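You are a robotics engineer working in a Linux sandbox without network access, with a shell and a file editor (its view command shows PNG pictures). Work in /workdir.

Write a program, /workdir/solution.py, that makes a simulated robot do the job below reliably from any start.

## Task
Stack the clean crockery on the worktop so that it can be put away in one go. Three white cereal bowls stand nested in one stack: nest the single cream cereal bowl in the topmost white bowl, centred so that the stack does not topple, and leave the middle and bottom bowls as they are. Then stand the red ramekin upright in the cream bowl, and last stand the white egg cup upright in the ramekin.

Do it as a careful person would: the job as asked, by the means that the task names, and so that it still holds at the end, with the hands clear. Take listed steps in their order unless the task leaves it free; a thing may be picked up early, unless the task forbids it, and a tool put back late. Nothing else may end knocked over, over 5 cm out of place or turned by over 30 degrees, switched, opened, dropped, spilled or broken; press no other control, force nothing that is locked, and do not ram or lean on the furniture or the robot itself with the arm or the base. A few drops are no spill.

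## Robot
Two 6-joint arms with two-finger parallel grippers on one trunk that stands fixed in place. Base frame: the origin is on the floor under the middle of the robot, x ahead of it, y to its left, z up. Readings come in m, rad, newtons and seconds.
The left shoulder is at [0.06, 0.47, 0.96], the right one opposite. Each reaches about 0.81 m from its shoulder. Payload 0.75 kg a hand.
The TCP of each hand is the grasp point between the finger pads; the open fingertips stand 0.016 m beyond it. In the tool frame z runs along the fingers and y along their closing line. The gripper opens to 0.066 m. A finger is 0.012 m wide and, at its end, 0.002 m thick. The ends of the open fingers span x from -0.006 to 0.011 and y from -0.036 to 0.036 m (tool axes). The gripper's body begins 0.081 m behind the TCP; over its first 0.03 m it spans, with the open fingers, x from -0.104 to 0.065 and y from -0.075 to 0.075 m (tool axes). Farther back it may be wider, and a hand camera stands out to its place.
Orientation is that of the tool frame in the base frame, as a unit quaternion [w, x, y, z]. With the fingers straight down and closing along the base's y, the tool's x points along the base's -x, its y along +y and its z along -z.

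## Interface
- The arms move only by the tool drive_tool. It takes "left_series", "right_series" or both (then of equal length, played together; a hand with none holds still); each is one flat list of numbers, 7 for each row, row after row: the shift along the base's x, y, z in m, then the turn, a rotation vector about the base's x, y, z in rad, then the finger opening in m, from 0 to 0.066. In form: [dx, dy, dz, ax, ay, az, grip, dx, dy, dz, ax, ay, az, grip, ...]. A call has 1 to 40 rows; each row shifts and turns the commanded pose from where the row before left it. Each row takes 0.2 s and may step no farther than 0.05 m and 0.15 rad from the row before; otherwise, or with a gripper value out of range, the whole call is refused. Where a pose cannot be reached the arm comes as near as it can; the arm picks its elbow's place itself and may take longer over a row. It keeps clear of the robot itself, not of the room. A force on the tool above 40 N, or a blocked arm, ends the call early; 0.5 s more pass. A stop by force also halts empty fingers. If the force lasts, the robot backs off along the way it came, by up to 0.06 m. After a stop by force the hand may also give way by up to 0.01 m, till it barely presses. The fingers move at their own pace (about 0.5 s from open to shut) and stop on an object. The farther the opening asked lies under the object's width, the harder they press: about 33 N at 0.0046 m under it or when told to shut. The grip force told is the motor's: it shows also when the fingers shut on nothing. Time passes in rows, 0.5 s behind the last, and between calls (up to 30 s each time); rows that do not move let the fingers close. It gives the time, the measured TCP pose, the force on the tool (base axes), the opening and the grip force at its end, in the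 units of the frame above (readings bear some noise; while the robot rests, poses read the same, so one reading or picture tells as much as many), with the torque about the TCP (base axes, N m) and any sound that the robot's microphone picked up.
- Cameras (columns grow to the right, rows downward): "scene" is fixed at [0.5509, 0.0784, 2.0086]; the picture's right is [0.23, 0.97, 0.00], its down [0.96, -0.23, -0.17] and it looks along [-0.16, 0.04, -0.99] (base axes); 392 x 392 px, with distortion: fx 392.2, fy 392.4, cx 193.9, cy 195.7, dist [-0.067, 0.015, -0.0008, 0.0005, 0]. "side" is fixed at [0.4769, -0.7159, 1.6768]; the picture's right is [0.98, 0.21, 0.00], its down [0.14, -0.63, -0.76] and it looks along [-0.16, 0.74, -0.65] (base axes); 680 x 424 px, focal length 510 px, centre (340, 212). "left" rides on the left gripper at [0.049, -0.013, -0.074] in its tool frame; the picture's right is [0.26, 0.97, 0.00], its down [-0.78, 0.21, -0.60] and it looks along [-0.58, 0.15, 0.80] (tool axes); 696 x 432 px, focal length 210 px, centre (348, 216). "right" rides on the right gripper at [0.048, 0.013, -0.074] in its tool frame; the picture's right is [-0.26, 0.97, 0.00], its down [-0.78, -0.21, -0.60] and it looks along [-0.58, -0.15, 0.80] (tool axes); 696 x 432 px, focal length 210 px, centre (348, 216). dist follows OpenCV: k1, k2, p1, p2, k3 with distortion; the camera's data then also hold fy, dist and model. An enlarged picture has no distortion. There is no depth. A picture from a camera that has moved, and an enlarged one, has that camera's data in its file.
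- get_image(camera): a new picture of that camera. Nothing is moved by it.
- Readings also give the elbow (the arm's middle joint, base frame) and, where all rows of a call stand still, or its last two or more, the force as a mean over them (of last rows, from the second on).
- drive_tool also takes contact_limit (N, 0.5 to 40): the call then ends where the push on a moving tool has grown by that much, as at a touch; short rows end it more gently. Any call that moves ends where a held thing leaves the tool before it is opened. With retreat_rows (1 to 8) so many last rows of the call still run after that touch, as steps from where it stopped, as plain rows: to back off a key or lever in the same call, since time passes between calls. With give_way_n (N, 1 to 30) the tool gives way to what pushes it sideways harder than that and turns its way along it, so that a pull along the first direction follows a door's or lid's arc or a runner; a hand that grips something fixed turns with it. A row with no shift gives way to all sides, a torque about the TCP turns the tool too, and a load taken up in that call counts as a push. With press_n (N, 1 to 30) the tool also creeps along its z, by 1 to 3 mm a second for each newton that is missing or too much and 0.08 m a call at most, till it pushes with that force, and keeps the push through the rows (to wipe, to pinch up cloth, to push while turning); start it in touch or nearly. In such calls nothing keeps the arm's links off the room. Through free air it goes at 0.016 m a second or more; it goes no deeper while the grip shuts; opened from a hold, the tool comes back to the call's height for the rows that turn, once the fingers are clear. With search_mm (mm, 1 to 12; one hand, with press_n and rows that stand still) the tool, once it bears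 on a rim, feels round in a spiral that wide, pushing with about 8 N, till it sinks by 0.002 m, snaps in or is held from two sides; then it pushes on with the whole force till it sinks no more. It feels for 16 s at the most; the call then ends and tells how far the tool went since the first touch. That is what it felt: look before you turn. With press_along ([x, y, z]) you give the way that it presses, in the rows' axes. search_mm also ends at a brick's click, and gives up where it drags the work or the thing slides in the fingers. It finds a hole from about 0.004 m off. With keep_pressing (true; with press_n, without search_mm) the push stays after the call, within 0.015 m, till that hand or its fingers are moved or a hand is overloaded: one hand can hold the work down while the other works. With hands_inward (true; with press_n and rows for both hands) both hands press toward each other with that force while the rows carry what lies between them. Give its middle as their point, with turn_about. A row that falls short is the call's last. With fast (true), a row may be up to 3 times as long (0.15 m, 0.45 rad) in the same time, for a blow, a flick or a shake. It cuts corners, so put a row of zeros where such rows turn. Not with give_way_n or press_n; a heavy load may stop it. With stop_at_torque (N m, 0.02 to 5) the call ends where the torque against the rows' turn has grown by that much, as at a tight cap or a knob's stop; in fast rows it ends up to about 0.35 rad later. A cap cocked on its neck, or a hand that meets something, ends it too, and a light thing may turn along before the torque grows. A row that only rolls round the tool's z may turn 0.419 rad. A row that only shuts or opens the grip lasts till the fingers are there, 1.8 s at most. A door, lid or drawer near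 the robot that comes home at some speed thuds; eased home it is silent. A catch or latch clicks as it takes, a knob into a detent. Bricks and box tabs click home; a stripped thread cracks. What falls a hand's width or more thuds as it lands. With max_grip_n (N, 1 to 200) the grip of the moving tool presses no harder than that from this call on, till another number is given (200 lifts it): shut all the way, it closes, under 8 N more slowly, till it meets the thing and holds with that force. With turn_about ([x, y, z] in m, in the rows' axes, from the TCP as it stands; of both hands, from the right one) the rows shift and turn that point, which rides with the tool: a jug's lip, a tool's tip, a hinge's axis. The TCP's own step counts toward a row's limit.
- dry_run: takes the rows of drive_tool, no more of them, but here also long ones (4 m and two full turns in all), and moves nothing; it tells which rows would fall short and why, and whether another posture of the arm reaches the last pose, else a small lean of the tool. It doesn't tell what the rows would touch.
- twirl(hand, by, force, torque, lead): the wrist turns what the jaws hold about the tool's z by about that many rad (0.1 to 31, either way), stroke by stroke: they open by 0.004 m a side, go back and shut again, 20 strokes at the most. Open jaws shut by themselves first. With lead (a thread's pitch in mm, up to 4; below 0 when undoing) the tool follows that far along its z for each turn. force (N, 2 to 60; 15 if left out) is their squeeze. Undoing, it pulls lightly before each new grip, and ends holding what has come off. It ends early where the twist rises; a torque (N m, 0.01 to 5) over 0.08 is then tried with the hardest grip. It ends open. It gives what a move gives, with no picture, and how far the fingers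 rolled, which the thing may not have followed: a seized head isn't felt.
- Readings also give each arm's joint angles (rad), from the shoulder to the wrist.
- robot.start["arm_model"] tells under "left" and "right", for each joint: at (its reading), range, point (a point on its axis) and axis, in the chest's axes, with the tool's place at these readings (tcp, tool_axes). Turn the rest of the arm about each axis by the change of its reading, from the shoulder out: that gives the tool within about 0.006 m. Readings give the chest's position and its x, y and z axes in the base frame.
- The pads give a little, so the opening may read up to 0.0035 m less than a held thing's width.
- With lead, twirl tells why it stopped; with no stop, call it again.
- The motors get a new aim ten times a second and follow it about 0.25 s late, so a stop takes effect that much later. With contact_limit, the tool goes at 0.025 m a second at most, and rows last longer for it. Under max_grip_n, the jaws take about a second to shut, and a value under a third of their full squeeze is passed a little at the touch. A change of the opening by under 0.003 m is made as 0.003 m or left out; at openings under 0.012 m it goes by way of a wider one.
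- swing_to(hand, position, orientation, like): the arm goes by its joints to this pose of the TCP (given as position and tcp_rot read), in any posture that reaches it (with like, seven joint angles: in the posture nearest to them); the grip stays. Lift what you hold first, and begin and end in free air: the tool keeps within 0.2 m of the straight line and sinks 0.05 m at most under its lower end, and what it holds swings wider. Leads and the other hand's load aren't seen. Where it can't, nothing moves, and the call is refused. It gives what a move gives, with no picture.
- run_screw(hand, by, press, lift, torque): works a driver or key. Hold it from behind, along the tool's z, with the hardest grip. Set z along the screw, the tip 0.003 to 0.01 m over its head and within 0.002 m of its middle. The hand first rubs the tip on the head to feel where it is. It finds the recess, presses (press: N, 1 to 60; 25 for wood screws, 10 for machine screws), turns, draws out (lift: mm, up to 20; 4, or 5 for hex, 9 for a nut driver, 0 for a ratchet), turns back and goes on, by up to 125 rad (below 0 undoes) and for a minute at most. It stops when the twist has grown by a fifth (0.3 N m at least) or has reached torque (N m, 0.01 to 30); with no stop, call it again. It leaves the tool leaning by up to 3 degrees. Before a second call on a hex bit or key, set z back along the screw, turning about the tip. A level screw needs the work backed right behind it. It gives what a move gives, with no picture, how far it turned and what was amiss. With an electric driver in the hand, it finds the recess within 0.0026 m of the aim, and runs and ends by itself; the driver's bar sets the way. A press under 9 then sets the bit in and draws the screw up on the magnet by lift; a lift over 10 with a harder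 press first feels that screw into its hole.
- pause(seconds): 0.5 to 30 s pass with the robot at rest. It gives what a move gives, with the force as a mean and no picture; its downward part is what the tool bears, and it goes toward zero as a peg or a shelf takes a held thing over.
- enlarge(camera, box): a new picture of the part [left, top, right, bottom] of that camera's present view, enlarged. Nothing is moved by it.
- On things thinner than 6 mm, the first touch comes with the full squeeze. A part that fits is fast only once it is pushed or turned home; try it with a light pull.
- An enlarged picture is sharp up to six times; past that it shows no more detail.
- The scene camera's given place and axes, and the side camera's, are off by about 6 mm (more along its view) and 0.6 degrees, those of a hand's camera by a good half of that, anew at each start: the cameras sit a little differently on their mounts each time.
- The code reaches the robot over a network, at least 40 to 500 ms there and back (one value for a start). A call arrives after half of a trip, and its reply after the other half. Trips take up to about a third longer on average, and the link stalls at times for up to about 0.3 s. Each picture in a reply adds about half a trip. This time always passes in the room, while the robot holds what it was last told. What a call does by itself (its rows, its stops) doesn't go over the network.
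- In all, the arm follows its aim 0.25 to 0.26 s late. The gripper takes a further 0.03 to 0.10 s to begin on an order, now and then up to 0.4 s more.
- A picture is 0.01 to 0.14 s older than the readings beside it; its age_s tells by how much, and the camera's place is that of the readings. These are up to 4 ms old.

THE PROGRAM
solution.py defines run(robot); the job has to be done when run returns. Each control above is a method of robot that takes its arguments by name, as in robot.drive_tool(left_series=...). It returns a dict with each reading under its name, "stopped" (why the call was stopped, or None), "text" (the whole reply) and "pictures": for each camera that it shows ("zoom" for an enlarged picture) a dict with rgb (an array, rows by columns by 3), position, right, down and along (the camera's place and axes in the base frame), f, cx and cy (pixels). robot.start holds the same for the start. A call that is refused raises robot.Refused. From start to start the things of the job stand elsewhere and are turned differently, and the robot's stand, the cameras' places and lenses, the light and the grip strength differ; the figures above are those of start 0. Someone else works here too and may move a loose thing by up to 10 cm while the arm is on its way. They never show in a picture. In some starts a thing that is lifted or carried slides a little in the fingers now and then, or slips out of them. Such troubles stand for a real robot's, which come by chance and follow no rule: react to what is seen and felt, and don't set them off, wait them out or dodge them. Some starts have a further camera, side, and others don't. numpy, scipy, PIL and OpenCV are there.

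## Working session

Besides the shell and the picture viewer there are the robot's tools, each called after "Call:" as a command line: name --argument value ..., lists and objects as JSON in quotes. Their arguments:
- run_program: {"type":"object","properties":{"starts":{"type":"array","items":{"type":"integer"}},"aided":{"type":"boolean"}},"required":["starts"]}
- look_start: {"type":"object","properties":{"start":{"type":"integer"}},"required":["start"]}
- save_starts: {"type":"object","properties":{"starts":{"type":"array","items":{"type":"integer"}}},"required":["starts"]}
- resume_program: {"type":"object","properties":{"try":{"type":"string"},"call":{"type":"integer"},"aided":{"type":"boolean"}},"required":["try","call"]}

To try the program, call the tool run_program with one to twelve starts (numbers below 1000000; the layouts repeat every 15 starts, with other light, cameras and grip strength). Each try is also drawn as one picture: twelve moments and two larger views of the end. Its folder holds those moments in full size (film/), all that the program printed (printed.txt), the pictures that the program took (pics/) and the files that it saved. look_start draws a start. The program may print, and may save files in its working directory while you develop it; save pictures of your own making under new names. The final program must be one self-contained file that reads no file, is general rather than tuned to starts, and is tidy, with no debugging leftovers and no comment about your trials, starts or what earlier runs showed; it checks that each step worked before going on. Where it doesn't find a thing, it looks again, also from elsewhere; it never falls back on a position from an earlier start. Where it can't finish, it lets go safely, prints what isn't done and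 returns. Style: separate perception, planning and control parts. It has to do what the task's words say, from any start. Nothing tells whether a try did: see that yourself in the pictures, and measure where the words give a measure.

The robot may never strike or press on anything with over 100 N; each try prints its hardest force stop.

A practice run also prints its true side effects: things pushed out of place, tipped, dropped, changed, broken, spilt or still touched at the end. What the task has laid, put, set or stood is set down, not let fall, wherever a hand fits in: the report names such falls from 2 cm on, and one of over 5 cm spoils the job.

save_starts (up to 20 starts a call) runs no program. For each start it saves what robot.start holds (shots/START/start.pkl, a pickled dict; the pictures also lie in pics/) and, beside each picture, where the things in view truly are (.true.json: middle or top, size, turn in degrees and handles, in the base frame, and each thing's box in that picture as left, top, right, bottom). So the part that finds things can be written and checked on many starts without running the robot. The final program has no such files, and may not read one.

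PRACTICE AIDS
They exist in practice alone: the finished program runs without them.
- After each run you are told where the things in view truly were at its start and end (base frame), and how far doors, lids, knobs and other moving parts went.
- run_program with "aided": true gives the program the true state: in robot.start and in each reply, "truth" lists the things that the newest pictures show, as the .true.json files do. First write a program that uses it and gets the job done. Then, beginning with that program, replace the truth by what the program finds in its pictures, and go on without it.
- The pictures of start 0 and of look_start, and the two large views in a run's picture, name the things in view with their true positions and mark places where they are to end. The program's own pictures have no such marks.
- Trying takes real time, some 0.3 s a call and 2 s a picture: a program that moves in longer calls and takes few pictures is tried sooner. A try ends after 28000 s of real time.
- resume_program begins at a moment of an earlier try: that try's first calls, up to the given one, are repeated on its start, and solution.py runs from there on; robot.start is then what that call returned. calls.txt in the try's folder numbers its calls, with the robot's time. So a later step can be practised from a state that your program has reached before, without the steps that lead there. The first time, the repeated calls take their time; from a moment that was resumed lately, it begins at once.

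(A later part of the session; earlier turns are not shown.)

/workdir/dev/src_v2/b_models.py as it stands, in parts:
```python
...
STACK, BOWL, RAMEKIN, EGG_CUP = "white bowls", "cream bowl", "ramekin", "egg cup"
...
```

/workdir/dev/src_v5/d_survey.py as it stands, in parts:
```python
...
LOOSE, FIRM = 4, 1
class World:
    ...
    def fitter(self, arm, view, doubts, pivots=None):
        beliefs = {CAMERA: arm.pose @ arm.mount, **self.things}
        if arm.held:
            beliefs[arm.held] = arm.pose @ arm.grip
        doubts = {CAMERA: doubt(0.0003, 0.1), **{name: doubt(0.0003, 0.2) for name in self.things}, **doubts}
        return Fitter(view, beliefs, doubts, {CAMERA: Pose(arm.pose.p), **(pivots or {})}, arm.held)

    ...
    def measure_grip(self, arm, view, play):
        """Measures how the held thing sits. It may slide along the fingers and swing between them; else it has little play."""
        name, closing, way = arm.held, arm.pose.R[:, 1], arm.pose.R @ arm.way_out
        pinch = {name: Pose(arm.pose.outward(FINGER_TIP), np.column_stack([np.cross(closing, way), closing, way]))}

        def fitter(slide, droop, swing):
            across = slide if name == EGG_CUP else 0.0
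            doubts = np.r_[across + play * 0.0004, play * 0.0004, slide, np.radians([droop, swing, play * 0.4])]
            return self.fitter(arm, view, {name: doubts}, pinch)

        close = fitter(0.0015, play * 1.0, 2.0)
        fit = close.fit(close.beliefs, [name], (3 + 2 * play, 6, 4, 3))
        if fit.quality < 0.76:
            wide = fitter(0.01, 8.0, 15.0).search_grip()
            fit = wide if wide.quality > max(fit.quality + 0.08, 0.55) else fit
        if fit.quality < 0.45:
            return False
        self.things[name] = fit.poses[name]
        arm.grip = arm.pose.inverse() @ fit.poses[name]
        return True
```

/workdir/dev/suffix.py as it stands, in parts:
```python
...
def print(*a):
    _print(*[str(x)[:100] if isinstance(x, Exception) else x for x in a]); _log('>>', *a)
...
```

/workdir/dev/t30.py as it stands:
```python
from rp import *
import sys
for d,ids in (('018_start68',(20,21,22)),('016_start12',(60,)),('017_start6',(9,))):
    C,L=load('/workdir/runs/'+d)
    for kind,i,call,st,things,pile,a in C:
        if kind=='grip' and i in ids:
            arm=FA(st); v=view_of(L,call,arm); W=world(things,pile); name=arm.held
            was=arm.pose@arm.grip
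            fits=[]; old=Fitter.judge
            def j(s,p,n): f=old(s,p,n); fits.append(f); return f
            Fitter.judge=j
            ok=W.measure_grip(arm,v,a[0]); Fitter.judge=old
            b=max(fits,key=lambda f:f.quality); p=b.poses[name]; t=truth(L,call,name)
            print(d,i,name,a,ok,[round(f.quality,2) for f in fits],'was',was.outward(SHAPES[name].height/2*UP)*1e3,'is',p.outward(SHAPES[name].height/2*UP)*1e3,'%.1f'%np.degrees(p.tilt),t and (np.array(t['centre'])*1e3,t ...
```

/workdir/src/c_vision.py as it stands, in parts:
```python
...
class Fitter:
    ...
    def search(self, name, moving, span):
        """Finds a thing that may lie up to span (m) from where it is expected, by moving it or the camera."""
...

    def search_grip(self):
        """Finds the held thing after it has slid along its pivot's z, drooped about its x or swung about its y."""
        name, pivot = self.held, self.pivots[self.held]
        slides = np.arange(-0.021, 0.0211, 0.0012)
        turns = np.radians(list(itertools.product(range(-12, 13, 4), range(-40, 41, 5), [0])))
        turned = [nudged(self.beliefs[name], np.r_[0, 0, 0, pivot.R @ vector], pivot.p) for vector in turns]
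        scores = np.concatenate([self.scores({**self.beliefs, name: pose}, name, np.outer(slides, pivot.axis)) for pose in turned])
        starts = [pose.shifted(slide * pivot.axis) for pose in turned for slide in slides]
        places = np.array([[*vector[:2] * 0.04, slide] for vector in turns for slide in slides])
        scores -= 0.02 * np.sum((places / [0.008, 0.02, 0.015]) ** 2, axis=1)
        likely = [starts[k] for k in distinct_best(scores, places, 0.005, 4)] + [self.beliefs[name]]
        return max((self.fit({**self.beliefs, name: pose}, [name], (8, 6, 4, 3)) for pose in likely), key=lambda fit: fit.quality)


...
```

```bash
cd /workdir; cat > /tmp/e2.py <<'E'
def sub(f,a,b):
    s=open(f).read(); assert s.count(a)==1,(f,a,s.count(a)); open(f,'w').write(s.replace(a,b))
sub('src/c_vision.py','''    def search_grip(self):
        """Finds the held thing after it has slid along its pivot's z, drooped about its x or swung about its y."""
''','''    def search_grip(self, swings, twists):
        """Finds the held thing after it has slid along its pivot's z, drooped about its x,
        and turned about its y and z by one of these angles (degrees) each."""
''')
sub('src/c_vision.py','range(-40, 41, 5), [0])))','swings, twists)))')
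sub('src/c_vision.py','''[[*vector[:2] * 0.04, slide] for''','''[[*vector * 0.04, slide] for''')
sub('src/c_vision.py','''[0.008, 0.02, 0.015]''','''[0.008, 0.02, 0.01, 0.015]''')
sub('src/d_survey.py','''        def fitter(slide, droop, swing):
            across = slide if name == EGG_CUP else 0.0
            doubts = np.r_[across + play * 0.0004, play * 0.0004, slide, np.radians([droop, swing, play * 0.4])]
            return self.fitter(arm, view, {name: doubts}, pinch)

        close = fitter(0.0015, play * 1.0, 2.0)
        fit = close.fit(close.beliefs, [name], (3 + 2 * play, 6, 4, 3))
        if fit.quality < 0.76:
            wide = fitter(0.01, 8.0, 15.0).search_grip()
            fit = wide if wide.quality > max(fit.quality + 0.08, 0.55) else fit
''','''        def fitter(slide, droop, swing, twist):
            across = slide if name == EGG_CUP else 0.0
            doubts = np.r_[across + play * 0.0004, play * 0.0004, slide, np.radians([droop, swing, twist])]
            return self.fitter(arm, view, {name: doubts}, pinch)

        close = fitter(0.0015, play * 1.0, 2.0, play * 0.4)
        fit = close.fit(close.beliefs, [name], (3 + 2 * play, 6, 4, 3))
        searches = [(range(-40, 41, 5), [0], play * 0.4), (range(-5, 6, 5), range(-15, 16, 3), 8.0)]
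        for swings, twists, twist in searches[:2 if play == LOOSE else 1]:
            if fit.quality < 0.76:
                wide = fitter(0.01, 8.0, 15.0, twist).search_grip(swings, twists)
                fit = wide if wide.quality > max(fit.quality + 0.08, 0.55) else fit
''')
E
python3 /tmp/e2.py; cd dev; time python3 t30.py
```

```text
018_start68 20 ramekin [4] True [0.33, 0.42, 0.36, 0.36, 0.29, 0.3, 0.78, 0.78, 0.65, 0.78, 0.3] was [ 324.9 -201.8  932.8] is [ 321.3 -204.3  934.3] 2.2 (array([ 319., -200.,  935.]), 2) prev [array([ 323., -197.,  933.])]
018_start68 21 ramekin [4] True [0.33, 0.41, 0.36, 0.36, 0.28, 0.3, 0.77, 0.78, 0.65, 0.78, 0.29] was [ 325.  -201.8  932.8] is [ 321.4 -204.3  934.3] 2.2 (array([ 319., -200.,  934.]), 2) prev [array([ 323., -197.,  933.])]
018_start68 22 ramekin [1] False [0.17, 0.36, 0.36, 0.34, 0.2, 0.19] was [ 324.3 -202.9  960.3] is [ 323.8 -202.6  953.7] 3.2 (array([ 319., -201.,  962.]), 2) prev [array([ 319., -200.,  935.])]
016_start12 60 ramekin [4] True [0.06, 0.51, 0.53, 0.27, 0.51, 0.09, 0.64, 0.93, 0.93, 0.67, 0.09] was [ 271.2 -197.6  932.5] is [ 261.6 -194.1  932.8] 4.9 (array([ 260., -189.,  933.]), 10) prev [array([ 270., -192.,  934.])]
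017_start6 9 ramekin [4] True [0.51, 0.45, 0.36, 0.32, 0.44, 0.42, 0.74, 0.75, 0.56, 0.3, 0.52] was [ 372.8 -330.4  933.1] is [ 369.6 -331.1  934.3] 2.2 (array([ 383., -334.,  935.]), 2) prev [array([ 386., -334.,  933.])]
real	0m27.582s
user	0m26.279s
sys	0m1.170s
```

```bash
cd /workdir; cat > /tmp/e3.py <<'E'
def sub(f,a,b):
    s=open(f).read(); assert s.count(a)==1,(f,a,s.count(a)); open(f,'w').write(s.replace(a,b))
sub('src/c_vision.py','''    def search_grip(self, swings, twists):
        """Finds the held thing after it has slid along its pivot's z, drooped about its x,
        and turned about its y and z by one of these angles (degrees) each."""
''','''    def search_grip(self, swing, twist):
        """Finds the held thing after it has slid along its pivot's z, drooped about its x,
        and swung about its y and twisted about its z by up to so many degrees."""
''')
sub('src/c_vision.py','''        turns = np.radians(list(itertools.product(range(-12, 13, 4), swings, twists)))
''','''        turns = np.radians(list(itertools.product(range(-12, 13, 4), range(-swing, swing + 1, 5), range(-twist, twist + 1, 3))))
''')
sub('src/d_survey.py','''        searches = [(range(-40, 41, 5), [0], play * 0.4), (range(-5, 6, 5), range(-15, 16, 3), 8.0)]
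        for swings, twists, twist in searches[:2 if play == LOOSE else 1]:
            if fit.quality < 0.76:
                wide = fitter(0.01, 8.0, 15.0, twist).search_grip(swings, twists)
''','''        for swing, twist, enough in ((40, 0, 0.76), (5, 15, 0.65)):
            if fit.quality < enough:
                wide = fitter(0.01, 8.0, 15.0, play * 0.4 + twist / 2).search_grip(swing, twist)
''')
sub('src/d_survey.py','''"""Measures how the held thing sits. It may slide along the fingers and swing between them; else it has little play."""''','''"""Measures how the held thing sits. It may slide along the fingers, swing between them and twist as they shut."""''')
E
python3 /tmp/e3.py; ./mk.sh; cd dev; time python3 t30.py
```

```text
018_start68 20 ramekin [4] True [0.33, 0.42, 0.36, 0.36, 0.29, 0.3, 0.78, 0.77, 0.65, 0.77, 0.3] was [ 324.9 -201.8  932.8] is [ 321.3 -204.3  934.3] 2.2 (array([ 319., -200.,  935.]), 2) prev [array([ 323., -197.,  933.])]
018_start68 21 ramekin [4] True [0.33, 0.41, 0.36, 0.36, 0.28, 0.3, 0.78, 0.77, 0.65, 0.78, 0.29] was [ 325.  -201.8  932.8] is [ 321.4 -204.3  934.3] 2.2 (array([ 319., -200.,  934.]), 2) prev [array([ 323., -197.,  933.])]
018_start68 22 ramekin [1] True [0.17, 0.36, 0.36, 0.34, 0.2, 0.19, 0.79, 0.79, 0.63, 0.79, 0.19] was [ 324.3 -202.9  960.3] is [ 320.6 -205.5  961.6] 1.7 (array([ 319., -201.,  962.]), 2) prev [array([ 319., -200.,  935.])]
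016_start12 60 ramekin [4] True [0.06, 0.51, 0.53, 0.27, 0.51, 0.09, 0.65, 0.92, 0.92, 0.66, 0.1] was [ 271.2 -197.6  932.5] is [ 261.6 -194.1  932.8] 4.8 (array([ 260., -189.,  933.]), 10) prev [array([ 270., -192.,  934.])]
017_start6 9 ramekin [4] True [0.51, 0.45, 0.36, 0.32, 0.44, 0.42, 0.74, 0.75, 0.56, 0.33, 0.48] was [ 372.8 -330.4  933.1] is [ 369.6 -331.1  934.3] 2.2 (array([ 383., -334.,  935.]), 2) prev [array([ 386., -334.,  933.])]
real	0m21.575s
user	0m21.073s
sys	0m0.659s
```

Call:
run_program --starts '[86,83,78,82,75,87,101,98]' --aided true

```text
start 86: the program ran to its end; ended at 369 s after 163 calls; force stops 0; side effects: none; picture: runs/019_start86/film.png
truly, at the start (base frame, m): cereal bowl middle [0.594, 0.227, 0.944], turned -173.0 degrees; cereal bowl top [0.529, -0.03, 0.967], turned -90.0 degrees; ramekin middle [0.427, -0.175, 0.933], turned -169.0 degrees; bowl top [0.594, 0.227, 0.918], turned -173.0 degrees; egg cup middle [0.559, -0.254, 0.941], turned -90.0 degrees; ramekin top [0.427, -0.175, 0.918], turned -169.0 degrees; right hotplate lid middle [0.617, 0.625, 0.904], turned to -0.0 degrees (shut 0.0, open 88.0)
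truly, at the end (base frame, m): cereal bowl middle [0.532, -0.032, 1.018], turned -101.0 degrees; cereal bowl top [0.529, -0.03, 0.967], turned -90.0 degrees; ramekin middle [0.532, -0.031, 1.022], turned -161.0 degrees; bowl top [0.532, -0.032, 0.992], turned -101.0 degrees; egg cup middle [0.533, -0.032, 1.038], turned -76.0 degrees; ramekin top [0.532, -0.031, 1.007], turned -161.0 degrees; right hotplate lid middle [0.617, 0.625, 0.904], turned to -0.0 degrees (shut 0.0, open 88.0)
truly, parts that move: right hotplate lid turns from 0 (shut) to 88 (open) degrees: -0 at the start, -0 to -0 on the way, -0 at the end; right unit top drawer slides from 0 (shut) to 420 (open) mm: 0 at the start, 0 to 0 on the way, 0 at the end; salt mill head turns from 0 (shut) to 360 (open) degrees: 0 at the start, 0 to 0 on the way, 0 at the end; right unit middle drawer slides from 0 (shut) to 420 (open) mm: 0 at the start, 0 to 0 on the way, 0 at the end
t21 PICK cream bowl left cost 5.6 depth 18 skew -30
t39 slid [-2.7 -0.3  4.4] [1.5 4.4 1.1] depth 12.3
Setback: the cream bowl has slid down the fingers
t74 PICK cream bowl left cost 5.7 depth 18 skew -30
Setback: left arm: stopped in row 8 (left hand): the held thing left the tool; the commanded pose is now the 
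t113 PICK cream bowl left cost 5.7 depth 18 skew -30
Setback: the cream bowl doesn't stand in the pile as it should
t230 PICK ramekin right cost 11.1 depth 18 skew 30
t294 PICK egg cup right cost 3.5 depth 18 skew -45
Setback: the egg cup is no longer before the fingers
t316 PICK egg cup right cost 3.7 depth 18 skew -45
Done: all is stacked.
end t368 calls 164 pictures 70 cpu 83

start 83: the program ran to its end; ended at 204 s after 92 calls; force stops 0; side effects: none; picture: runs/019_start83/film.png
truly, at the start (base frame, m): cereal bowl middle [0.523, 0.262, 0.944], turned 25.0 degrees; cereal bowl top [0.35, 0.07, 0.967], turned -90.0 degrees; ramekin middle [0.323, -0.197, 0.933], turned -52.0 degrees; bowl top [0.523, 0.262, 0.918], turned 25.0 degrees; egg cup middle [0.442, -0.067, 0.941], turned -172.0 degrees; ramekin top [0.323, -0.197, 0.918], turned -52.0 degrees; cereal bowl middle [0.35, 0.07, 0.993], turned -90.0 degrees; cereal bowl middle [0.35, 0.07, 0.969], turned -90.0 degrees; right hotplate lid middle [0.567, 0.725, 0.904], turned to -0.0 degrees (shut 0.0, open 88.0)
truly, at the end (base frame, m): cereal bowl middle [0.349, 0.07, 1.018], turned -6.0 degrees; cereal bowl top [0.35, 0.07, 0.967], turned -90.0 degrees; ramekin middle [0.349, 0.07, 1.022], turned -34.0 degrees; bowl top [0.349, 0.07, 0.992], turned -6.0 degrees; egg cup middle [0.349, 0.07, 1.038], turned -153.0 degrees; ramekin top [0.349, 0.07, 1.007], turned -34.0 degrees; right hotplate lid middle [0.567, 0.725, 0.904], turned to -0.0 degrees (shut 0.0, open 88.0)
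truly, parts that move: right hotplate lid turns from 0 (shut) to 88 (open) degrees: -0 at the start, -0 to -0 on the way, -0 at the end; right unit top drawer slides from 0 (shut) to 420 (open) mm: 0 at the start, 0 to 0 on the way, 0 at the end; salt mill head turns from 0 (shut) to 360 (open) degrees: 0 at the start, 0 to 0 on the way, 0 at the end; right unit middle drawer slides from 0 (shut) to 420 (open) mm: 0 at the start, 0 to 0 on the way, 0 at the end
t17 PICK cream bowl left cost 1.4 depth 18 skew -0
t92 PICK ramekin right cost 8.4 depth 18 skew 30
t147 PICK egg cup right cost 3.1 depth 19 skew 40
Done: all is stacked.
end t203 calls 93 pictures 42 cpu 47

start 78: the program ran to its end; ended at 286 s after 132 calls; force stops 0; side effects: none; picture: runs/019_start78/film.png
truly, at the start (base frame, m): cereal bowl middle [0.62, 0.135, 0.944], turned -157.0 degrees; cereal bowl top [0.551, -0.13, 0.967], turned -90.0 degrees; ramekin middle [0.411, -0.314, 0.933], turned -179.0 degrees; bowl top [0.62, 0.135, 0.918], turned -157.0 degrees; egg cup middle [0.646, -0.313, 0.941], turned -80.0 degrees; ramekin top [0.411, -0.314, 0.918], turned -179.0 degrees; right hotplate lid middle [0.667, 0.525, 0.904], turned to -0.0 degrees (shut 0.0, open 88.0)
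truly, at the end (base frame, m): cereal bowl middle [0.55, -0.13, 1.018], turned -167.0 degrees; cereal bowl top [0.551, -0.13, 0.967], turned -90.0 degrees; ramekin middle [0.55, -0.131, 1.022], turned -150.0 degrees; bowl top [0.55, -0.13, 0.992], turned -167.0 degrees; egg cup middle [0.547, -0.128, 1.038], turned -60.0 degrees; ramekin top [0.55, -0.131, 1.007], turned -150.0 degrees
truly, parts that move: right hotplate lid turns from 0 (shut) to 88 (open) degrees: -0 at the start, -0 to -0 on the way, -0 at the end; right unit top drawer slides from 0 (shut) to 420 (open) mm: 0 at the start, 0 to 0 on the way, 0 at the end; salt mill head turns from 0 (shut) to 360 (open) degrees: 0 at the start, 0 to 0 on the way, 0 at the end
t22 PICK cream bowl left cost 1.2 depth 21 skew -20 RELAY
Setback: the cream bowl is no longer before the fingers
t53 PICK cream bowl left cost 0.6 depth 21 skew -10 RELAY
t101 PICK cream bowl right cost 2.4 depth 18 skew -10
t173 PICK ramekin right cost 7.3 depth 18 skew 20
t223 PICK egg cup right cost 2.3 depth 19 skew -40
t255 slid [-2.9 -0.1  4. ] [-4.8  2.6 -4. ] depth 14.1
Done: all is stacked.
end t286 calls 133 pictures 55 cpu 59

start 82: the program ran to its end; ended at 183 s after 98 calls; force stops 0; side effects: none; picture: runs/019_start82/film.png
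truly, at the start (base frame, m): cereal bowl middle [0.5, 0.261, 0.944], turned -108.0 degrees; cereal bowl top [0.39, 0.027, 0.967], turned -90.0 degrees; ramekin middle [0.333, -0.202, 0.933], turned 47.0 degrees; bowl top [0.5, 0.261, 0.918], turned -108.0 degrees; egg cup middle [0.512, -0.034, 0.941], turned 66.0 degrees; ramekin top [0.333, -0.202, 0.918], turned 47.0 degrees; right hotplate lid middle [0.567, 0.625, 0.904], turned to -0.0 degrees (shut 0.0, open 88.0)
truly, at the end (base frame, m): cereal bowl middle [0.39, 0.027, 1.018], turned -139.0 degrees; cereal bowl top [0.39, 0.027, 0.967], turned -90.0 degrees; ramekin middle [0.391, 0.028, 1.022], turned 65.0 degrees; bowl top [0.39, 0.027, 0.992], turned -139.0 degrees; egg cup middle [0.387, 0.026, 1.038], turned 72.0 degrees; ramekin top [0.391, 0.028, 1.007], turned 65.0 degrees; right hotplate lid middle [0.567, 0.625, 0.904], turned to -0.0 degrees (shut 0.0, open 88.0)
truly, parts that move: right hotplate lid turns from 0 (shut) to 88 (open) degrees: -0 at the start, -0 to -0 on the way, -0 at the end; salt mill head turns from 0 (shut) to 360 (open) degrees: 0 at the start, 0 to 0 on the way, 0 at the end
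t15 PICK cream bowl left cost 1.4 depth 18 skew 0
t74 PICK ramekin right cost 6.1 depth 18 skew 20
t126 PICK egg cup right cost 5.3 depth 19 skew -40
Done: all is stacked.
end t183 calls 99 pictures 44 cpu 50

start 75: the program ran to its end; ended at 228 s after 124 calls; force stops 0; side effects: none; picture: runs/019_start75/film.png
truly, at the start (base frame, m): cereal bowl middle [0.433, 0.213, 0.944], turned -107.0 degrees; cereal bowl top [0.39, 0.02, 0.967], turned -90.0 degrees; ramekin middle [0.35, -0.132, 0.933], turned -156.0 degrees; bowl top [0.433, 0.213, 0.918], turned -107.0 degrees; egg cup middle [0.585, -0.216, 0.941], turned 155.0 degrees; ramekin top [0.35, -0.132, 0.918], turned -156.0 degrees; right hotplate lid middle [0.567, 0.575, 0.904], turned to -0.0 degrees (shut 0.0, open 88.0)
truly, at the end (base frame, m): cereal bowl middle [0.39, 0.021, 1.018], turned -127.0 degrees; cereal bowl top [0.39, 0.02, 0.967], turned -90.0 degrees; ramekin middle [0.39, 0.021, 1.022], turned -158.0 degrees; bowl top [0.39, 0.021, 0.992], turned -127.0 degrees; egg cup middle [0.389, 0.023, 1.038], turned 173.0 degrees; ramekin top [0.39, 0.02, 1.007], turned -158.0 degrees; right hotplate lid middle [0.567, 0.575, 0.904], turned to -0.0 degrees (shut 0.0, open 88.0)
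truly, parts that move: right hotplate lid turns from 0 (shut) to 88 (open) degrees: -0 at the start, -0 to -0 on the way, -0 at the end; salt mill head turns from 0 (shut) to 360 (open) degrees: 0 at the start, 0 to 0 on the way, 0 at the end
t15 PICK cream bowl left cost 1.6 depth 18 skew -0
t36 slid [ 0.  -0.   5.1] [-0.1  0.  -0. ] depth 12.2
t76 PICK ramekin right cost 6.8 depth 18 skew 20
t133 PICK egg cup right cost 2.2 depth 19 skew -40
t146 slid [-3.1  0.   4.6] [-0.6  2.9 -0.5] depth 11.9
Setback: the egg cup has slid down the fingers
t176 PICK egg cup right cost 2.3 depth 19 skew -40
Done: all is stacked.
end t228 calls 125 pictures 55 cpu 49

start 87: the program ran to its end; ended at 258 s after 128 calls; force stops 0; side effects: none; picture: runs/019_start87/film.png
truly, at the start (base frame, m): cereal bowl middle [0.41, 0.232, 0.944], turned 54.0 degrees; cereal bowl top [0.39, -0.015, 0.967], turned -90.0 degrees; ramekin middle [0.326, -0.232, 0.933], turned 171.0 degrees; bowl top [0.41, 0.232, 0.918], turned 54.0 degrees; egg cup middle [0.549, -0.18, 0.941], turned 103.0 degrees; ramekin top [0.326, -0.232, 0.918], turned 171.0 degrees; right hotplate lid middle [0.567, 0.725, 0.904], turned to -0.0 degrees (shut 0.0, open 88.0)
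truly, at the end (base frame, m): cereal bowl middle [0.39, -0.014, 1.018], turned -16.0 degrees; cereal bowl top [0.39, -0.015, 0.967], turned -90.0 degrees; ramekin middle [0.39, -0.014, 1.022], turned 170.0 degrees; bowl top [0.39, -0.014, 0.992], turned -16.0 degrees; egg cup middle [0.386, -0.011, 1.038], turned 129.0 degrees; ramekin top [0.39, -0.014, 1.007], turned 170.0 degrees; right hotplate lid middle [0.567, 0.725, 0.904], turned to -0.0 degrees (shut 0.0, open 88.0)
truly, parts that move: right hotplate lid turns from 0 (shut) to 88 (open) degrees: -0 at the start, -0 to -0 on the way, -0 at the end; right unit top drawer slides from 0 (shut) to 420 (open) mm: 0 at the start, 0 to 0 on the way, 0 at the end; salt mill head turns from 0 (shut) to 360 (open) degrees: 0 at the start, 0 to 0 on the way, 0 at the end
t15 PICK cream bowl left cost 1.8 depth 18 skew -10
t78 PICK ramekin right cost 5.3 depth 18 skew 20
Setback: the ramekin doesn't sit in the hand as it should
t92 slid [ 7.2  3.3 13.8] [-10.8   2.1   5.8] depth 2.4
t131 PICK ramekin right cost 5.1 depth 18 skew 20
t186 PICK egg cup right cost 1.6 depth 20 skew -35
Done: all is stacked.
end t258 calls 129 pictures 58 cpu 77

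start 101: the program ran to its end; ended at 829 s after 241 calls; force stops 0; side effects: ramekin tipped; picture: runs/019_start101/film.png
truly, at the start (base frame, m): cereal bowl middle [0.594, 0.227, 0.944], turned -173.0 degrees; cereal bowl top [0.529, -0.03, 0.967], turned -90.0 degrees; ramekin middle [0.427, -0.175, 0.933], turned -169.0 degrees; bowl top [0.594, 0.227, 0.918], turned -173.0 degrees; egg cup middle [0.559, -0.254, 0.941], turned -90.0 degrees; ramekin top [0.427, -0.175, 0.918], turned -169.0 degrees; right hotplate lid middle [0.617, 0.625, 0.904], turned to -0.0 degrees (shut 0.0, open 88.0)
truly, at the end (base frame, m): cereal bowl middle [0.528, -0.029, 1.018], turned 165.0 degrees; cereal bowl top [0.529, -0.03, 0.967], turned -90.0 degrees; ramekin middle [0.473, -0.129, 0.953], turned 142.0 degrees; bowl top [0.528, -0.029, 0.992], turned 165.0 degrees; egg cup middle [0.559, -0.254, 0.941], turned -90.0 degrees; ramekin top [0.478, -0.121, 0.941], turned 142.0 degrees; right hotplate lid middle [0.617, 0.625, 0.904], turned to -0.0 degrees (shut 0.0, open 88.0)
truly, parts that move: right hotplate lid turns from 0 (shut) to 88 (open) degrees: -0 at the start, -0 to -0 on the way, -0 at the end; right unit top drawer slides from 0 (shut) to 420 (open) mm: 0 at the start, 0 to 0 on the way, 0 at the end; salt mill head turns from 0 (shut) to 360 (open) degrees: 0 at the start, 0 to 0 on the way, 0 at the end; right unit middle drawer slides from 0 (shut) to 420 (open) mm: 0 at the start, 0 to 0 on the way, 0 at the end
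t24 PICK cream bowl left cost 5.4 depth 18 skew -30
t87 PICK ramekin right cost 11.7 depth 18 skew 30
Setback: right arm: stopped in row 9 (right hand): the held thing left the tool; the commanded pose is now th
Setback: the ramekin is not where it was
Setback: the ramekin is not where it was
Setback: no hand can take the ramekin where it is
Setback: the ramekin is not where it was
Setback: the ramekin is not where it was
Setback: the ramekin is not where it was
Setback: the ramekin is not where it was
Setback: the ramekin is not where it was
Setback: the ramekin is not where it was
Setback: the ramekin is not where it was
Setback: the ramekin is not where it was
Not done: the ramekin is not on the pile; the egg cup is not on the pile.
end t829 calls 242 pictures 85 cpu 368

start 98: the program ran to its end; ended at 189 s after 96 calls; force stops 0; side effects: none; picture: runs/019_start98/film.png
truly, at the start (base frame, m): cereal bowl middle [0.523, 0.262, 0.944], turned 25.0 degrees; cereal bowl top [0.35, 0.07, 0.967], turned -90.0 degrees; ramekin middle [0.323, -0.197, 0.933], turned -52.0 degrees; bowl top [0.523, 0.262, 0.918], turned 25.0 degrees; egg cup middle [0.442, -0.067, 0.941], turned -172.0 degrees; ramekin top [0.323, -0.197, 0.918], turned -52.0 degrees; cereal bowl middle [0.35, 0.07, 0.993], turned -90.0 degrees; cereal bowl middle [0.35, 0.07, 0.969], turned -90.0 degrees; right hotplate lid middle [0.567, 0.725, 0.904], turned to -0.0 degrees (shut 0.0, open 88.0)
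truly, at the end (base frame, m): cereal bowl middle [0.349, 0.071, 1.018], turned -6.0 degrees; cereal bowl top [0.35, 0.07, 0.967], turned -90.0 degrees; ramekin middle [0.349, 0.071, 1.022], turned -35.0 degrees; bowl top [0.349, 0.071, 0.992], turned -6.0 degrees; egg cup middle [0.346, 0.073, 1.038], turned -163.0 degrees; ramekin top [0.349, 0.07, 1.007], turned -35.0 degrees; right hotplate lid middle [0.567, 0.725, 0.904], turned to -0.0 degrees (shut 0.0, open 88.0)
truly, parts that move: right hotplate lid turns from 0 (shut) to 88 (open) degrees: -0 at the start, -0 to -0 on the way, -0 at the end; right unit top drawer slides from 0 (shut) to 420 (open) mm: 0 at the start, 0 to 0 on the way, 0 at the end; salt mill head turns from 0 (shut) to 360 (open) degrees: 0 at the start, 0 to 0 on the way, 0 at the end
t15 PICK cream bowl left cost 1.2 depth 18 skew -0
t80 PICK ramekin right cost 8.7 depth 18 skew 30
t135 PICK egg cup right cost 2.9 depth 19 skew -40
t166 slid [-3.2 -0.   3.3] [-5.1  1.2 -4.3] depth 13.1
Done: all is stacked.
end t189 calls 97 pictures 41 cpu 43
```

```bash
cd /workdir; grep -n "" runs/019_start101/dev.txt | sed -n '/PICK ramekin/,$p' | cut -c1-230 | head -70
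```

```text
49:>> t87 PICK ramekin right cost 11.7 depth 18 skew 30
50:   #42 t90 r rows 7 want [-15.1   5.4 -42.1] miss [-0.1 -0.2 -1.6]  [ 391.6 -152.   995.7] gap 34.0 f 0 F [3. 1. 7.]  
51:P17 locate True ramek 0.80/247 fits 1 offset [16.2 -2.7 -3.2] change [0.4 0.8 0.9] twist [-2.5  0.   0.4] 
52:   #44 t93 r rows 10 want [  1.4  -2.2 -38.9] miss [-1.   0.3  0.1]  [ 392.3 -154.   956.6] gap 34.0 f 0 F [1. 2. 8.]  
53:P18 locate True ramek 0.89/244 fits 1 offset [15.2 -2.5 -2. ] change [-1.   0.3  1.2] twist [-2.6 -0.2  0.4] 
54:   #46 t94 r rows 3 d [0. 0. 0.] [0. 0. 0.] g0 -> [ 392.9 -154.6  956. ] gap 5.7 f 32 F [3. 3. 9.]  
55:P19 grip True ramek 0.83/192 fits 1 centre [ 440.8 -183.7  933.3] tilt 1.1 slid [ 0.5  2.6 -0.6] [ 1.2 -0.2  0.1] depth 17.3 TRUE [ 425. -175.  934.] tilt 1
56:   #48 t97 r rows 10 want [ 0.  0. 40.] miss [-1.  -0.4 -7.2]  [ 392.2 -155.2  988.4] gap 5.7 f 32 F [  2.   1. -12.]  
57:P20 grip True ramek 0.82/194 fits 1 centre [ 439.4 -184.5  965.7] tilt 0.8 slid [ 0.   0.2 -0.1] [-2.1 -0.1  1.3] depth 17.4 TRUE [ 424. -177.  966.] tilt 1
58:   #50 t101 r rows 14 want [90.9 14.3  7.5] miss [-0.8  1.4  7.3]  [ 482.4 -139.5 1003.2] gap 5.7 f 32 F [-13. -16.  -7.]  
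59:P21 grip True ramek 0.83/194 fits 1 centre [ 498.6 -183.   979.1] tilt 1.7 slid [ 0.1 -0.1 -0. ] [-0.2 -0.1  0.1] depth 17.4 TRUE [ 485. -174.  983.] tilt 3
60:   #52 t104 r rows 24 d [  1.1 109.1 134.4] [  7.3 -12.6  68.2] g0 -> [ 481.3 -137.1 1134.8] gap 0.0 f 24 F [11. 12. 11.] stopped in row 9 (right hand): the held thing left the tool; the commanded pose is now the measured one 
61:>> Setback: right arm: stopped in row 9 (right hand): the held thing left the tool; the commanded pose is now the measured one
62:   #53 t105 r rows 3 d [0. 0. 0.] [0. 0. 0.] g14 -> [ 481.2 -137.1 1134.9] gap 14.1 f 0 F [-1. -2. -3.]  
63:   #54 t108 r rows 10 want [-0.9  2.  39.9] miss [ 1.  -0.   0.2]  [ 481.3 -135.1 1175. ] gap 14.1 f 0 F [ -4.  -6. -12.]  
64:   #55 t112 r rows 16 want [-194.8 -405.    -5.6] miss [ 3.  -3.   4.6]  [ 289.5 -543.1 1174. ] gap 14.1 f 0 F [13. -2.  9.]  
65:P22 survey missing ['ramekin'] {'egg c': [577.0, -264.0, 0]} ['TRUE [ 473. -129.  953.] tilt 39', 'TRUE [ 559. -254.  941.] tilt 0']
66:   #57 t116 l rows 9 want [-78.2 115.8  -1.8] miss [-1.7 -1.3  0.9]  [ 205.7  654.4 1170.3] gap 14.3 f 0 F [-4. -7. -7.]  
67:   #58 t118 r rows 9 want [ -82.1 -112.6   -4.6] miss [-0.2 -0.8 -3.5]  [ 207.2 -656.5 1165.9] gap 14.1 f 0 F [-0.  2.  4.]  
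68:P23 survey missing ['ramekin'] {} ['TRUE [ 473. -129.  953.] tilt 39']
69:P24 survey missing [] {'ramek': [482.0, -129.0, 0]} ['TRUE [ 473. -129.  953.] tilt 39']
70:   #61 t129 l rows 9 want [  80.8 -114.3   -0.9] miss [-0.1  1.   1.7]  [ 286.4  541.1 1171.1] gap 14.3 f 0 F [-8. -1. -8.]  
71:   #62 t134 r rows 23 want [ 224.4  557.9 -125.7] miss [-13.8   0.9  -0.6]  [ 417.8  -97.7 1039.6] gap 34.0 f 0 F [13. 14.  4.]  
72:   #63 t136 r rows 6 want [13.8 -0.9  0.6] miss [-0.6 -1.   2.5]  [ 431.   -99.6 1042.7] gap 34.0 f 0 F [-13. -11.  -7.]  
73:P25 locate False ramek 0.21/164 fits 5 offset [15.2 -2.5 -2. ] change [0. 0. 0.] twist [-2.6 -0.2  0.4] TRUE [ 473. -129.  953.] tilt 39
74:>> Setback: the ramekin is not where it was
75:   #65 t141 r rows 19 want [-144.7 -440.5  126.9] miss [ 5.1 -8.7  5.1]  [ 291.6 -548.8 1174.5] gap 34.0 f 0 F [ -7.   4. -12.]  
76:   #66 t143 r rows 6 want [-5.1  8.7 -5.1] miss [-1.  -0.8  3.6]  [ 285.5 -540.9 1173. ] gap 34.0 f 0 F [10. -3. 12.]  
77:P26 survey missing ['ramekin'] {'egg c': [577.0, -264.0, 0]} ['TRUE [ 473. -129.  953.] tilt 39', 'TRUE [ 559. -254.  941.] tilt 0']
78:   #68 t147 l rows 9 want [-79.  114.6  -1.7] miss [ 1.5 -1.4 -1.2]  [ 208.9  654.3 1168.2] gap 14.3 f 0 F [-3. -4. -4.]  
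79:   #69 t149 r rows 9 want [ -78.1 -114.8   -3.6] miss [ 1.5  0.  -2.9]  [ 208.9 -655.7 1166.5] gap 34.0 f 0 F [-1.  3.  4.]  
80:P27 survey missing ['ramekin'] {} ['TRUE [ 473. -129.  953.] tilt 39']
81:P28 survey missing ['ramekin'] {} ['TRUE [ 473. -129.  953.] tilt 39']
82:   #72 t154 l rows 9 want [  77.6 -114.2    1.2] miss [-1.   1.4 -0.5]  [ 285.5  541.5 1168.9] gap 14.3 f 0 F [-9. -1. -9.]  
83:   #73 t158 r rows 20 want [266.7 509.3 -23.5] miss [-13.9   1.1  14.5]  [ 461.7 -145.3 1157.5] gap 65.9 f 0 F [4. 2. 7.]  
84:   #74 t160 r rows 7 want [ 13.9  -1.1 -14.5] miss [  3.1   0.1 -12.9]  [ 478.7 -146.3 1130.1] gap 65.9 f 0 F [2. 1. 7.]  
85:   #75 t162 r rows 6 want [-3.1 -0.1 12.9] miss [ 2.8  0.8 -5.2]  [ 478.4 -145.6 1137.8] gap 65.9 f 0 F [ 0.  0. -8.]  
86:P29 locate True white 0.88/104 cream 0.88/102 fits 1 offset [19.   0.6 -3.1] change [ 3.7  3.1 -1.1] twist [-4.6  2.   0.2] 
87:P29 measure False ramek 0.00/174 fits 4 centre [ 544.9  -38.5 1023. ] tilt 0.0 off seat [0. 0. 0.] TRUE [ 473. -129.  953.] tilt 39
88:   #77 t168 r rows 26 want [-138.9 -105.5   27.7] miss [-3.1  4.8 -0.5]  [ 336.5 -245.4 1165.1] gap 65.9 f 0 F [11.  6.  7.]  
89:   #78 t170 r rows 6 want [ 3.1 -4.8  0.5] miss [-1.5 -0.2 -2. ]  [ 338.1 -250.4 1163.6] gap 65.9 f 0 F [ -8.  -6. -11.]  
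90:P30 locate True white 0.80/61 cream 0.90/42 fits 5 offset [23.5 -5.8 -2.5] change [ 4.5 -6.4  0.6] twist [-2.8 -0.3 -0.6] 
91:P30 survey missing [] {'ramek': [252.0, 420.0, 86]} ['TRUE [ 473. -129.  953.] tilt 39']
92:   #80 t199 r rows 13 want [ -51.8 -289.5    6.1] miss [ 1.2 -3.4  5. ]  [ 287.7 -543.5 1174.4] gap 65.9 f 0 F [ -8.   3. -12.]  
93:   #81 t204 l rows 21 want [ -44.7 -130.   -93.3] miss [ 0.3 -1.4  1.5]  [ 241.1  410.1 1077.1] gap 65.9 f 0 F [11. -3.  6.]  
94:P31 locate False ramek 0.26/96 fits 5 offset [16.6 -8.2 -4.6] change [0. 0. 0.] twist [-0.1  1.2  1.5] TRUE [ 473. -129.  953.] tilt 39
95:>> Setback: the ramekin is not where it was
96:   #83 t209 l rows 21 want [ 45.6 129.7  92.4] miss [ 0.6  0.1 -1.6]  [ 287.1  540.2 1167.8] gap 65.9 f 0 F [-6. -4. -7.]  
97:P32 survey missing ['ramekin'] {'egg c': [576.0, -265.0, 0]} ['TRUE [ 473. -129.  953.] tilt 39', 'TRUE [ 559. -254.  941.] tilt 0']
98:   #85 t213 l rows 9 want [-79.7 115.5   1.6] miss [-0.8 -0.   2.2]  [ 206.6  655.7 1171.6] gap 65.9 f 0 F [ -4.  -7. -10.]  
99:   #86 t215 r rows 9 want [ -80.3 -112.2   -5. ] miss [ 0.6 -3.  -2.3]  [ 208.  -658.7 1167.1] gap 65.9 f 0 F [ 2. -0.  9.]  
100:P33 survey missing ['ramekin'] {} ['TRUE [ 473. -129.  953.] tilt 39']
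101:P34 survey missing ['ramekin'] {} ['TRUE [ 473. -129.  953.] tilt 39']
102:   #89 t220 l rows 9 want [  79.9 -115.6   -2.2] miss [ 0.1 -0.7 -1.9]  [ 286.6  539.4 1167.5] gap 65.9 f 0 F [-6. -2. -4.]  
103:   #90 t224 r rows 20 want [259.3 515.6 -23.6] miss [-14.6   1.3  14.9]  [ 452.7 -141.8 1158.4] gap 65.9 f 0 F [3. 1. 7.]  
104:   #91 t226 r rows 7 want [ 14.6  -1.3 -14.9] miss [  2.6   0.9 -13.7]  [ 469.9 -142.2 1129.8] gap 65.9 f 0 F [-1. -0.  4.]  
105:   #92 t228 r rows 6 want [-2.6 -0.9 13.7] miss [ 3.6  0.9 -3.9]  [ 470.9 -142.2 1139.6] gap 65.9 f 0 F [-1.  0. -9.]  
106:P35 locate True white 0.93/89 cream 0.71/100 fits 1 offset [22.4  0.6 -1.4] change [-1.1  6.5  1.2] twist [-3.6  3.3 -0.4] 
107:P35 measure False ramek 0.01/171 fits 4 centre [ 544.9  -38.5 1023. ] tilt 0.0 off seat [0. 0. 0.] TRUE [ 473. -129.  953.] tilt 39
108:   #94 t233 r rows 20 want [-184.6 -398.8   29.4] miss [ 0.3  6.  -4. ]  [ 286.8 -534.1 1165.4] gap 65.9 f 0 F [ 3.  0. -4.]  
109:   #95 t235 r rows 7 want [-0.3 -6.   4. ] miss [ 2.8 -1.1  0.2]  [ 289.3 -541.2 1169.6] gap 65.9 f 0 F [ -9.   2. -12.]  
110:   #96 t238 l rows 9 want [-93.2 -87.6  36.8] miss [0.5 0.9 3.1]  [ 193.9  452.7 1207.4] gap 65.9 f 0 F [7. 1. 9.]  
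111:P36 locate False white 0.00/0 cream 0.00/0 fits 9 offset [16.6 -8.2 -4.6] change [0. 0. 0.] twist [-0.1  1.2  1.5] TRUE [ 528.  -29. 1018.] tilt 0
112:P36 survey missing ['ramekin'] {} ['TRUE [ 473. -129.  953.] tilt 39']
113:   #98 t251 l rows 9 want [ 93.   87.7 -37.8] miss [-1.5 -1.2  0.5]  [ 285.   538.9 1169.9] gap 65.9 f 0 F [ 9.  2. 10.]  
114:   #99 t254 r rows 11 want [ 81.1 169.4  -5.7] miss [-2.9  2.8 -1.4]  [ 367.5 -369.  1162.5] gap 65.9 f 0 F [ 0. -1.  7.]  
115:P37 locate True white 0.71/74 cream 1.00/18 fits 9 offset [21.9 -9.2 -0.8] change [-0.5 -9.8  0.6] twist [-2.5 -0.3 -0.9] 
116:P37 survey missing [] {'ramek': [494.0, -138.0, 86]} ['TRUE [ 473. -129.  953.] tilt 39']
117:>> Setback: no hand can take the ramekin where it is
118:   #101 t281 r rows 11 want [ -80.9 -171.4    7.1] miss [ 0.6 -4.2  2.7]  [ 287.1 -544.3 1172.1] gap 65.9 f 0 F [ -8.   3. -12.]  
```

View /workdir/runs/019_start101/film.png

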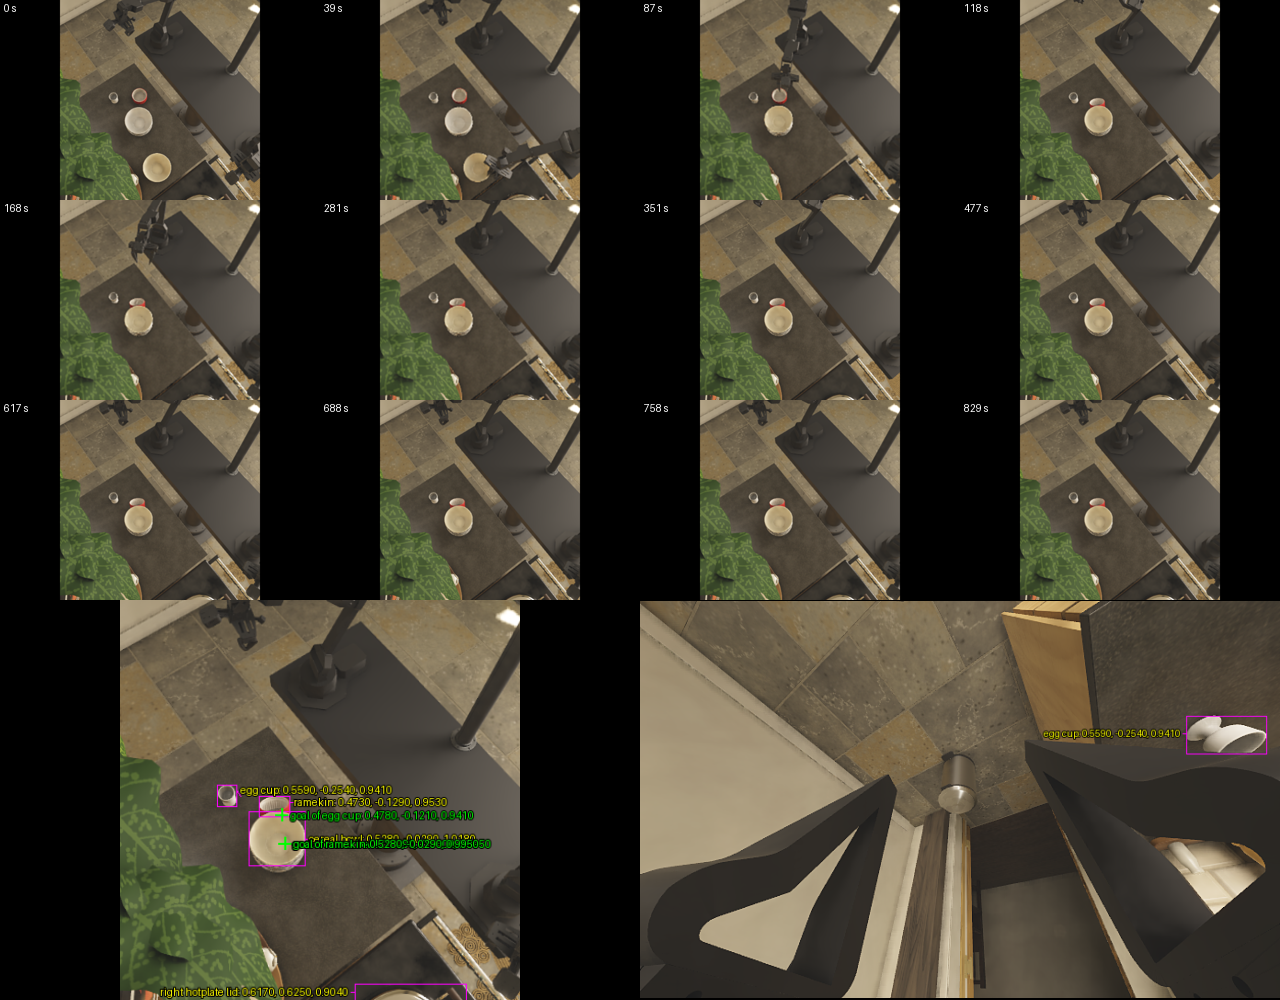

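```bash
cd /workdir; cat > dev/t31.py <<'E'
import glob,re,sys
for d in sorted(glob.glob('runs/*')):
    try: L=open(d+'/dev.txt').read().split('\n')
    except: continue
    name=None
    for i,l in enumerate(L):
        m=re.search(r'PICK (cream bowl|ramekin|egg cup)',l)
        if m: name=m.group(1)
        if l.startswith('>> Setback') and ('left the tool' in l or 'not in the hand' in l):
            before=[x for x in L[:i] if ' grip ' in x and 'TRUE' in x]
            drive=[x for x in L[:i] if x.startswith('   #')][-1]
            after=[x for x in L[i:] if 'survey' in x]
            print(d[5:],name,'from',before[-1].split('TRUE')[1] if before else '', 'hand',re.findall(r'\[([^\]]*)\] gap',drive),'row',re.findall(r'row (\d+) \(',l),'->',re.findall(r"TRUE ([^']*)'",after[0])[:1] if after else '', [x for x in L if x.startswith('>> Done') or x.startswith('>> Not')][-1][3:11] if any(x.startswith('>> Done') or x.startswith('>> Not') for x in L) else '')
E
python3 dev/t31.py; ls runs | wc -l
```

```text
008_start20 ramekin from  hand [' 330.7 -201.  1066.9'] row ['7'] -> ['[ 289. -223.  933.] tilt 0'] Not done
008_start20 ramekin from  hand [' 284.4 -164.9 1067.1'] row ['7'] -> ['[  7943. -32051. -60022.] tilt 163'] Not done
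008_start31 ramekin from  hand [' 310.8 -420.6  985.8'] row ['8'] -> ['[ 335. -387.  933.] tilt 0'] Done: al
009_start20 ramekin from  [ 347. -271.  933.] tilt 1 hand [' 314.8 -249.1  987.2'] row ['8'] -> ['[ 346. -271.  933.] tilt 0'] Done: al
009_start26 ramekin from  [ 425. -178.  934.] tilt 1 hand [' 440.2 -223.3  997.1'] row ['9'] -> ['[ 424. -179.  933.] tilt 0'] Done: al
009_start26 ramekin from  [ 421. -181.  935.] tilt 3 hand [' 439.7 -226.4  996.9'] row ['10'] -> ['[ 426. -190.  933.] tilt 0'] Done: al
009_start9 ramekin from  [ 326. -416.  933.] tilt 0 hand [' 310.  -452.4  993.2'] row ['10'] -> ['[ 326. -420.  933.] tilt 0'] Done: al
010_start10 cream bowl from  [475.  57. 954.] tilt 20 hand [' 453.1  117.7 1053.8'] row ['7'] -> ['[470. 101. 944.] tilt 0'] Not done
012_start10 cream bowl from  [ 406. -115. 1059.] tilt 28 hand [' 506.4   74.5 1111.3'] row ['12'] -> ['[508.  75. 944.] tilt 0'] Not done
012_start10 ramekin from  [ 382. -346.  971.] tilt 1 hand [' 415.2 -304.6 1019.3'] row ['8'] -> ['[ 400. -319.  956.] tilt 70'] Not done
013_start43 ramekin from  [ 360. -313.  933.] tilt 0 hand [' 328.1 -344.2  991.2'] row ['8'] -> ['[ 357. -311.  933.] tilt 0'] Done: al
014_start10 ramekin from  [ 382. -347.  954.] tilt 3 hand [' 487.  -274.3 1013.4'] row ['15'] -> ['[ 491. -289.  933.] tilt 0'] Done: al
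017_start6 cream bowl from  [487. -46. 951.] tilt 15 hand [' 343.   -78.9 1026.2'] row ['8'] -> ['[419. -28. 944.] tilt 0'] Not done
018_start64 cream bowl from  [375. 167. 967.] tilt 7 hand [' 382.1  139.4 1022.1'] row ['14'] -> ['[425.  86. 944.] tilt 0'] Done: al
019_start101 ramekin from  [ 485. -174.  983.] tilt 3 hand [' 481.3 -137.1 1134.8'] row ['9'] -> ['[ 473. -129.  953.] tilt 39'] Not done
019_start86 cream bowl from  [482. 205. 979.] tilt 4 hand [' 432.4  210.5 1042.9'] row ['8'] -> ['[466. 244. 944.] tilt 0'] Done: al
80
```

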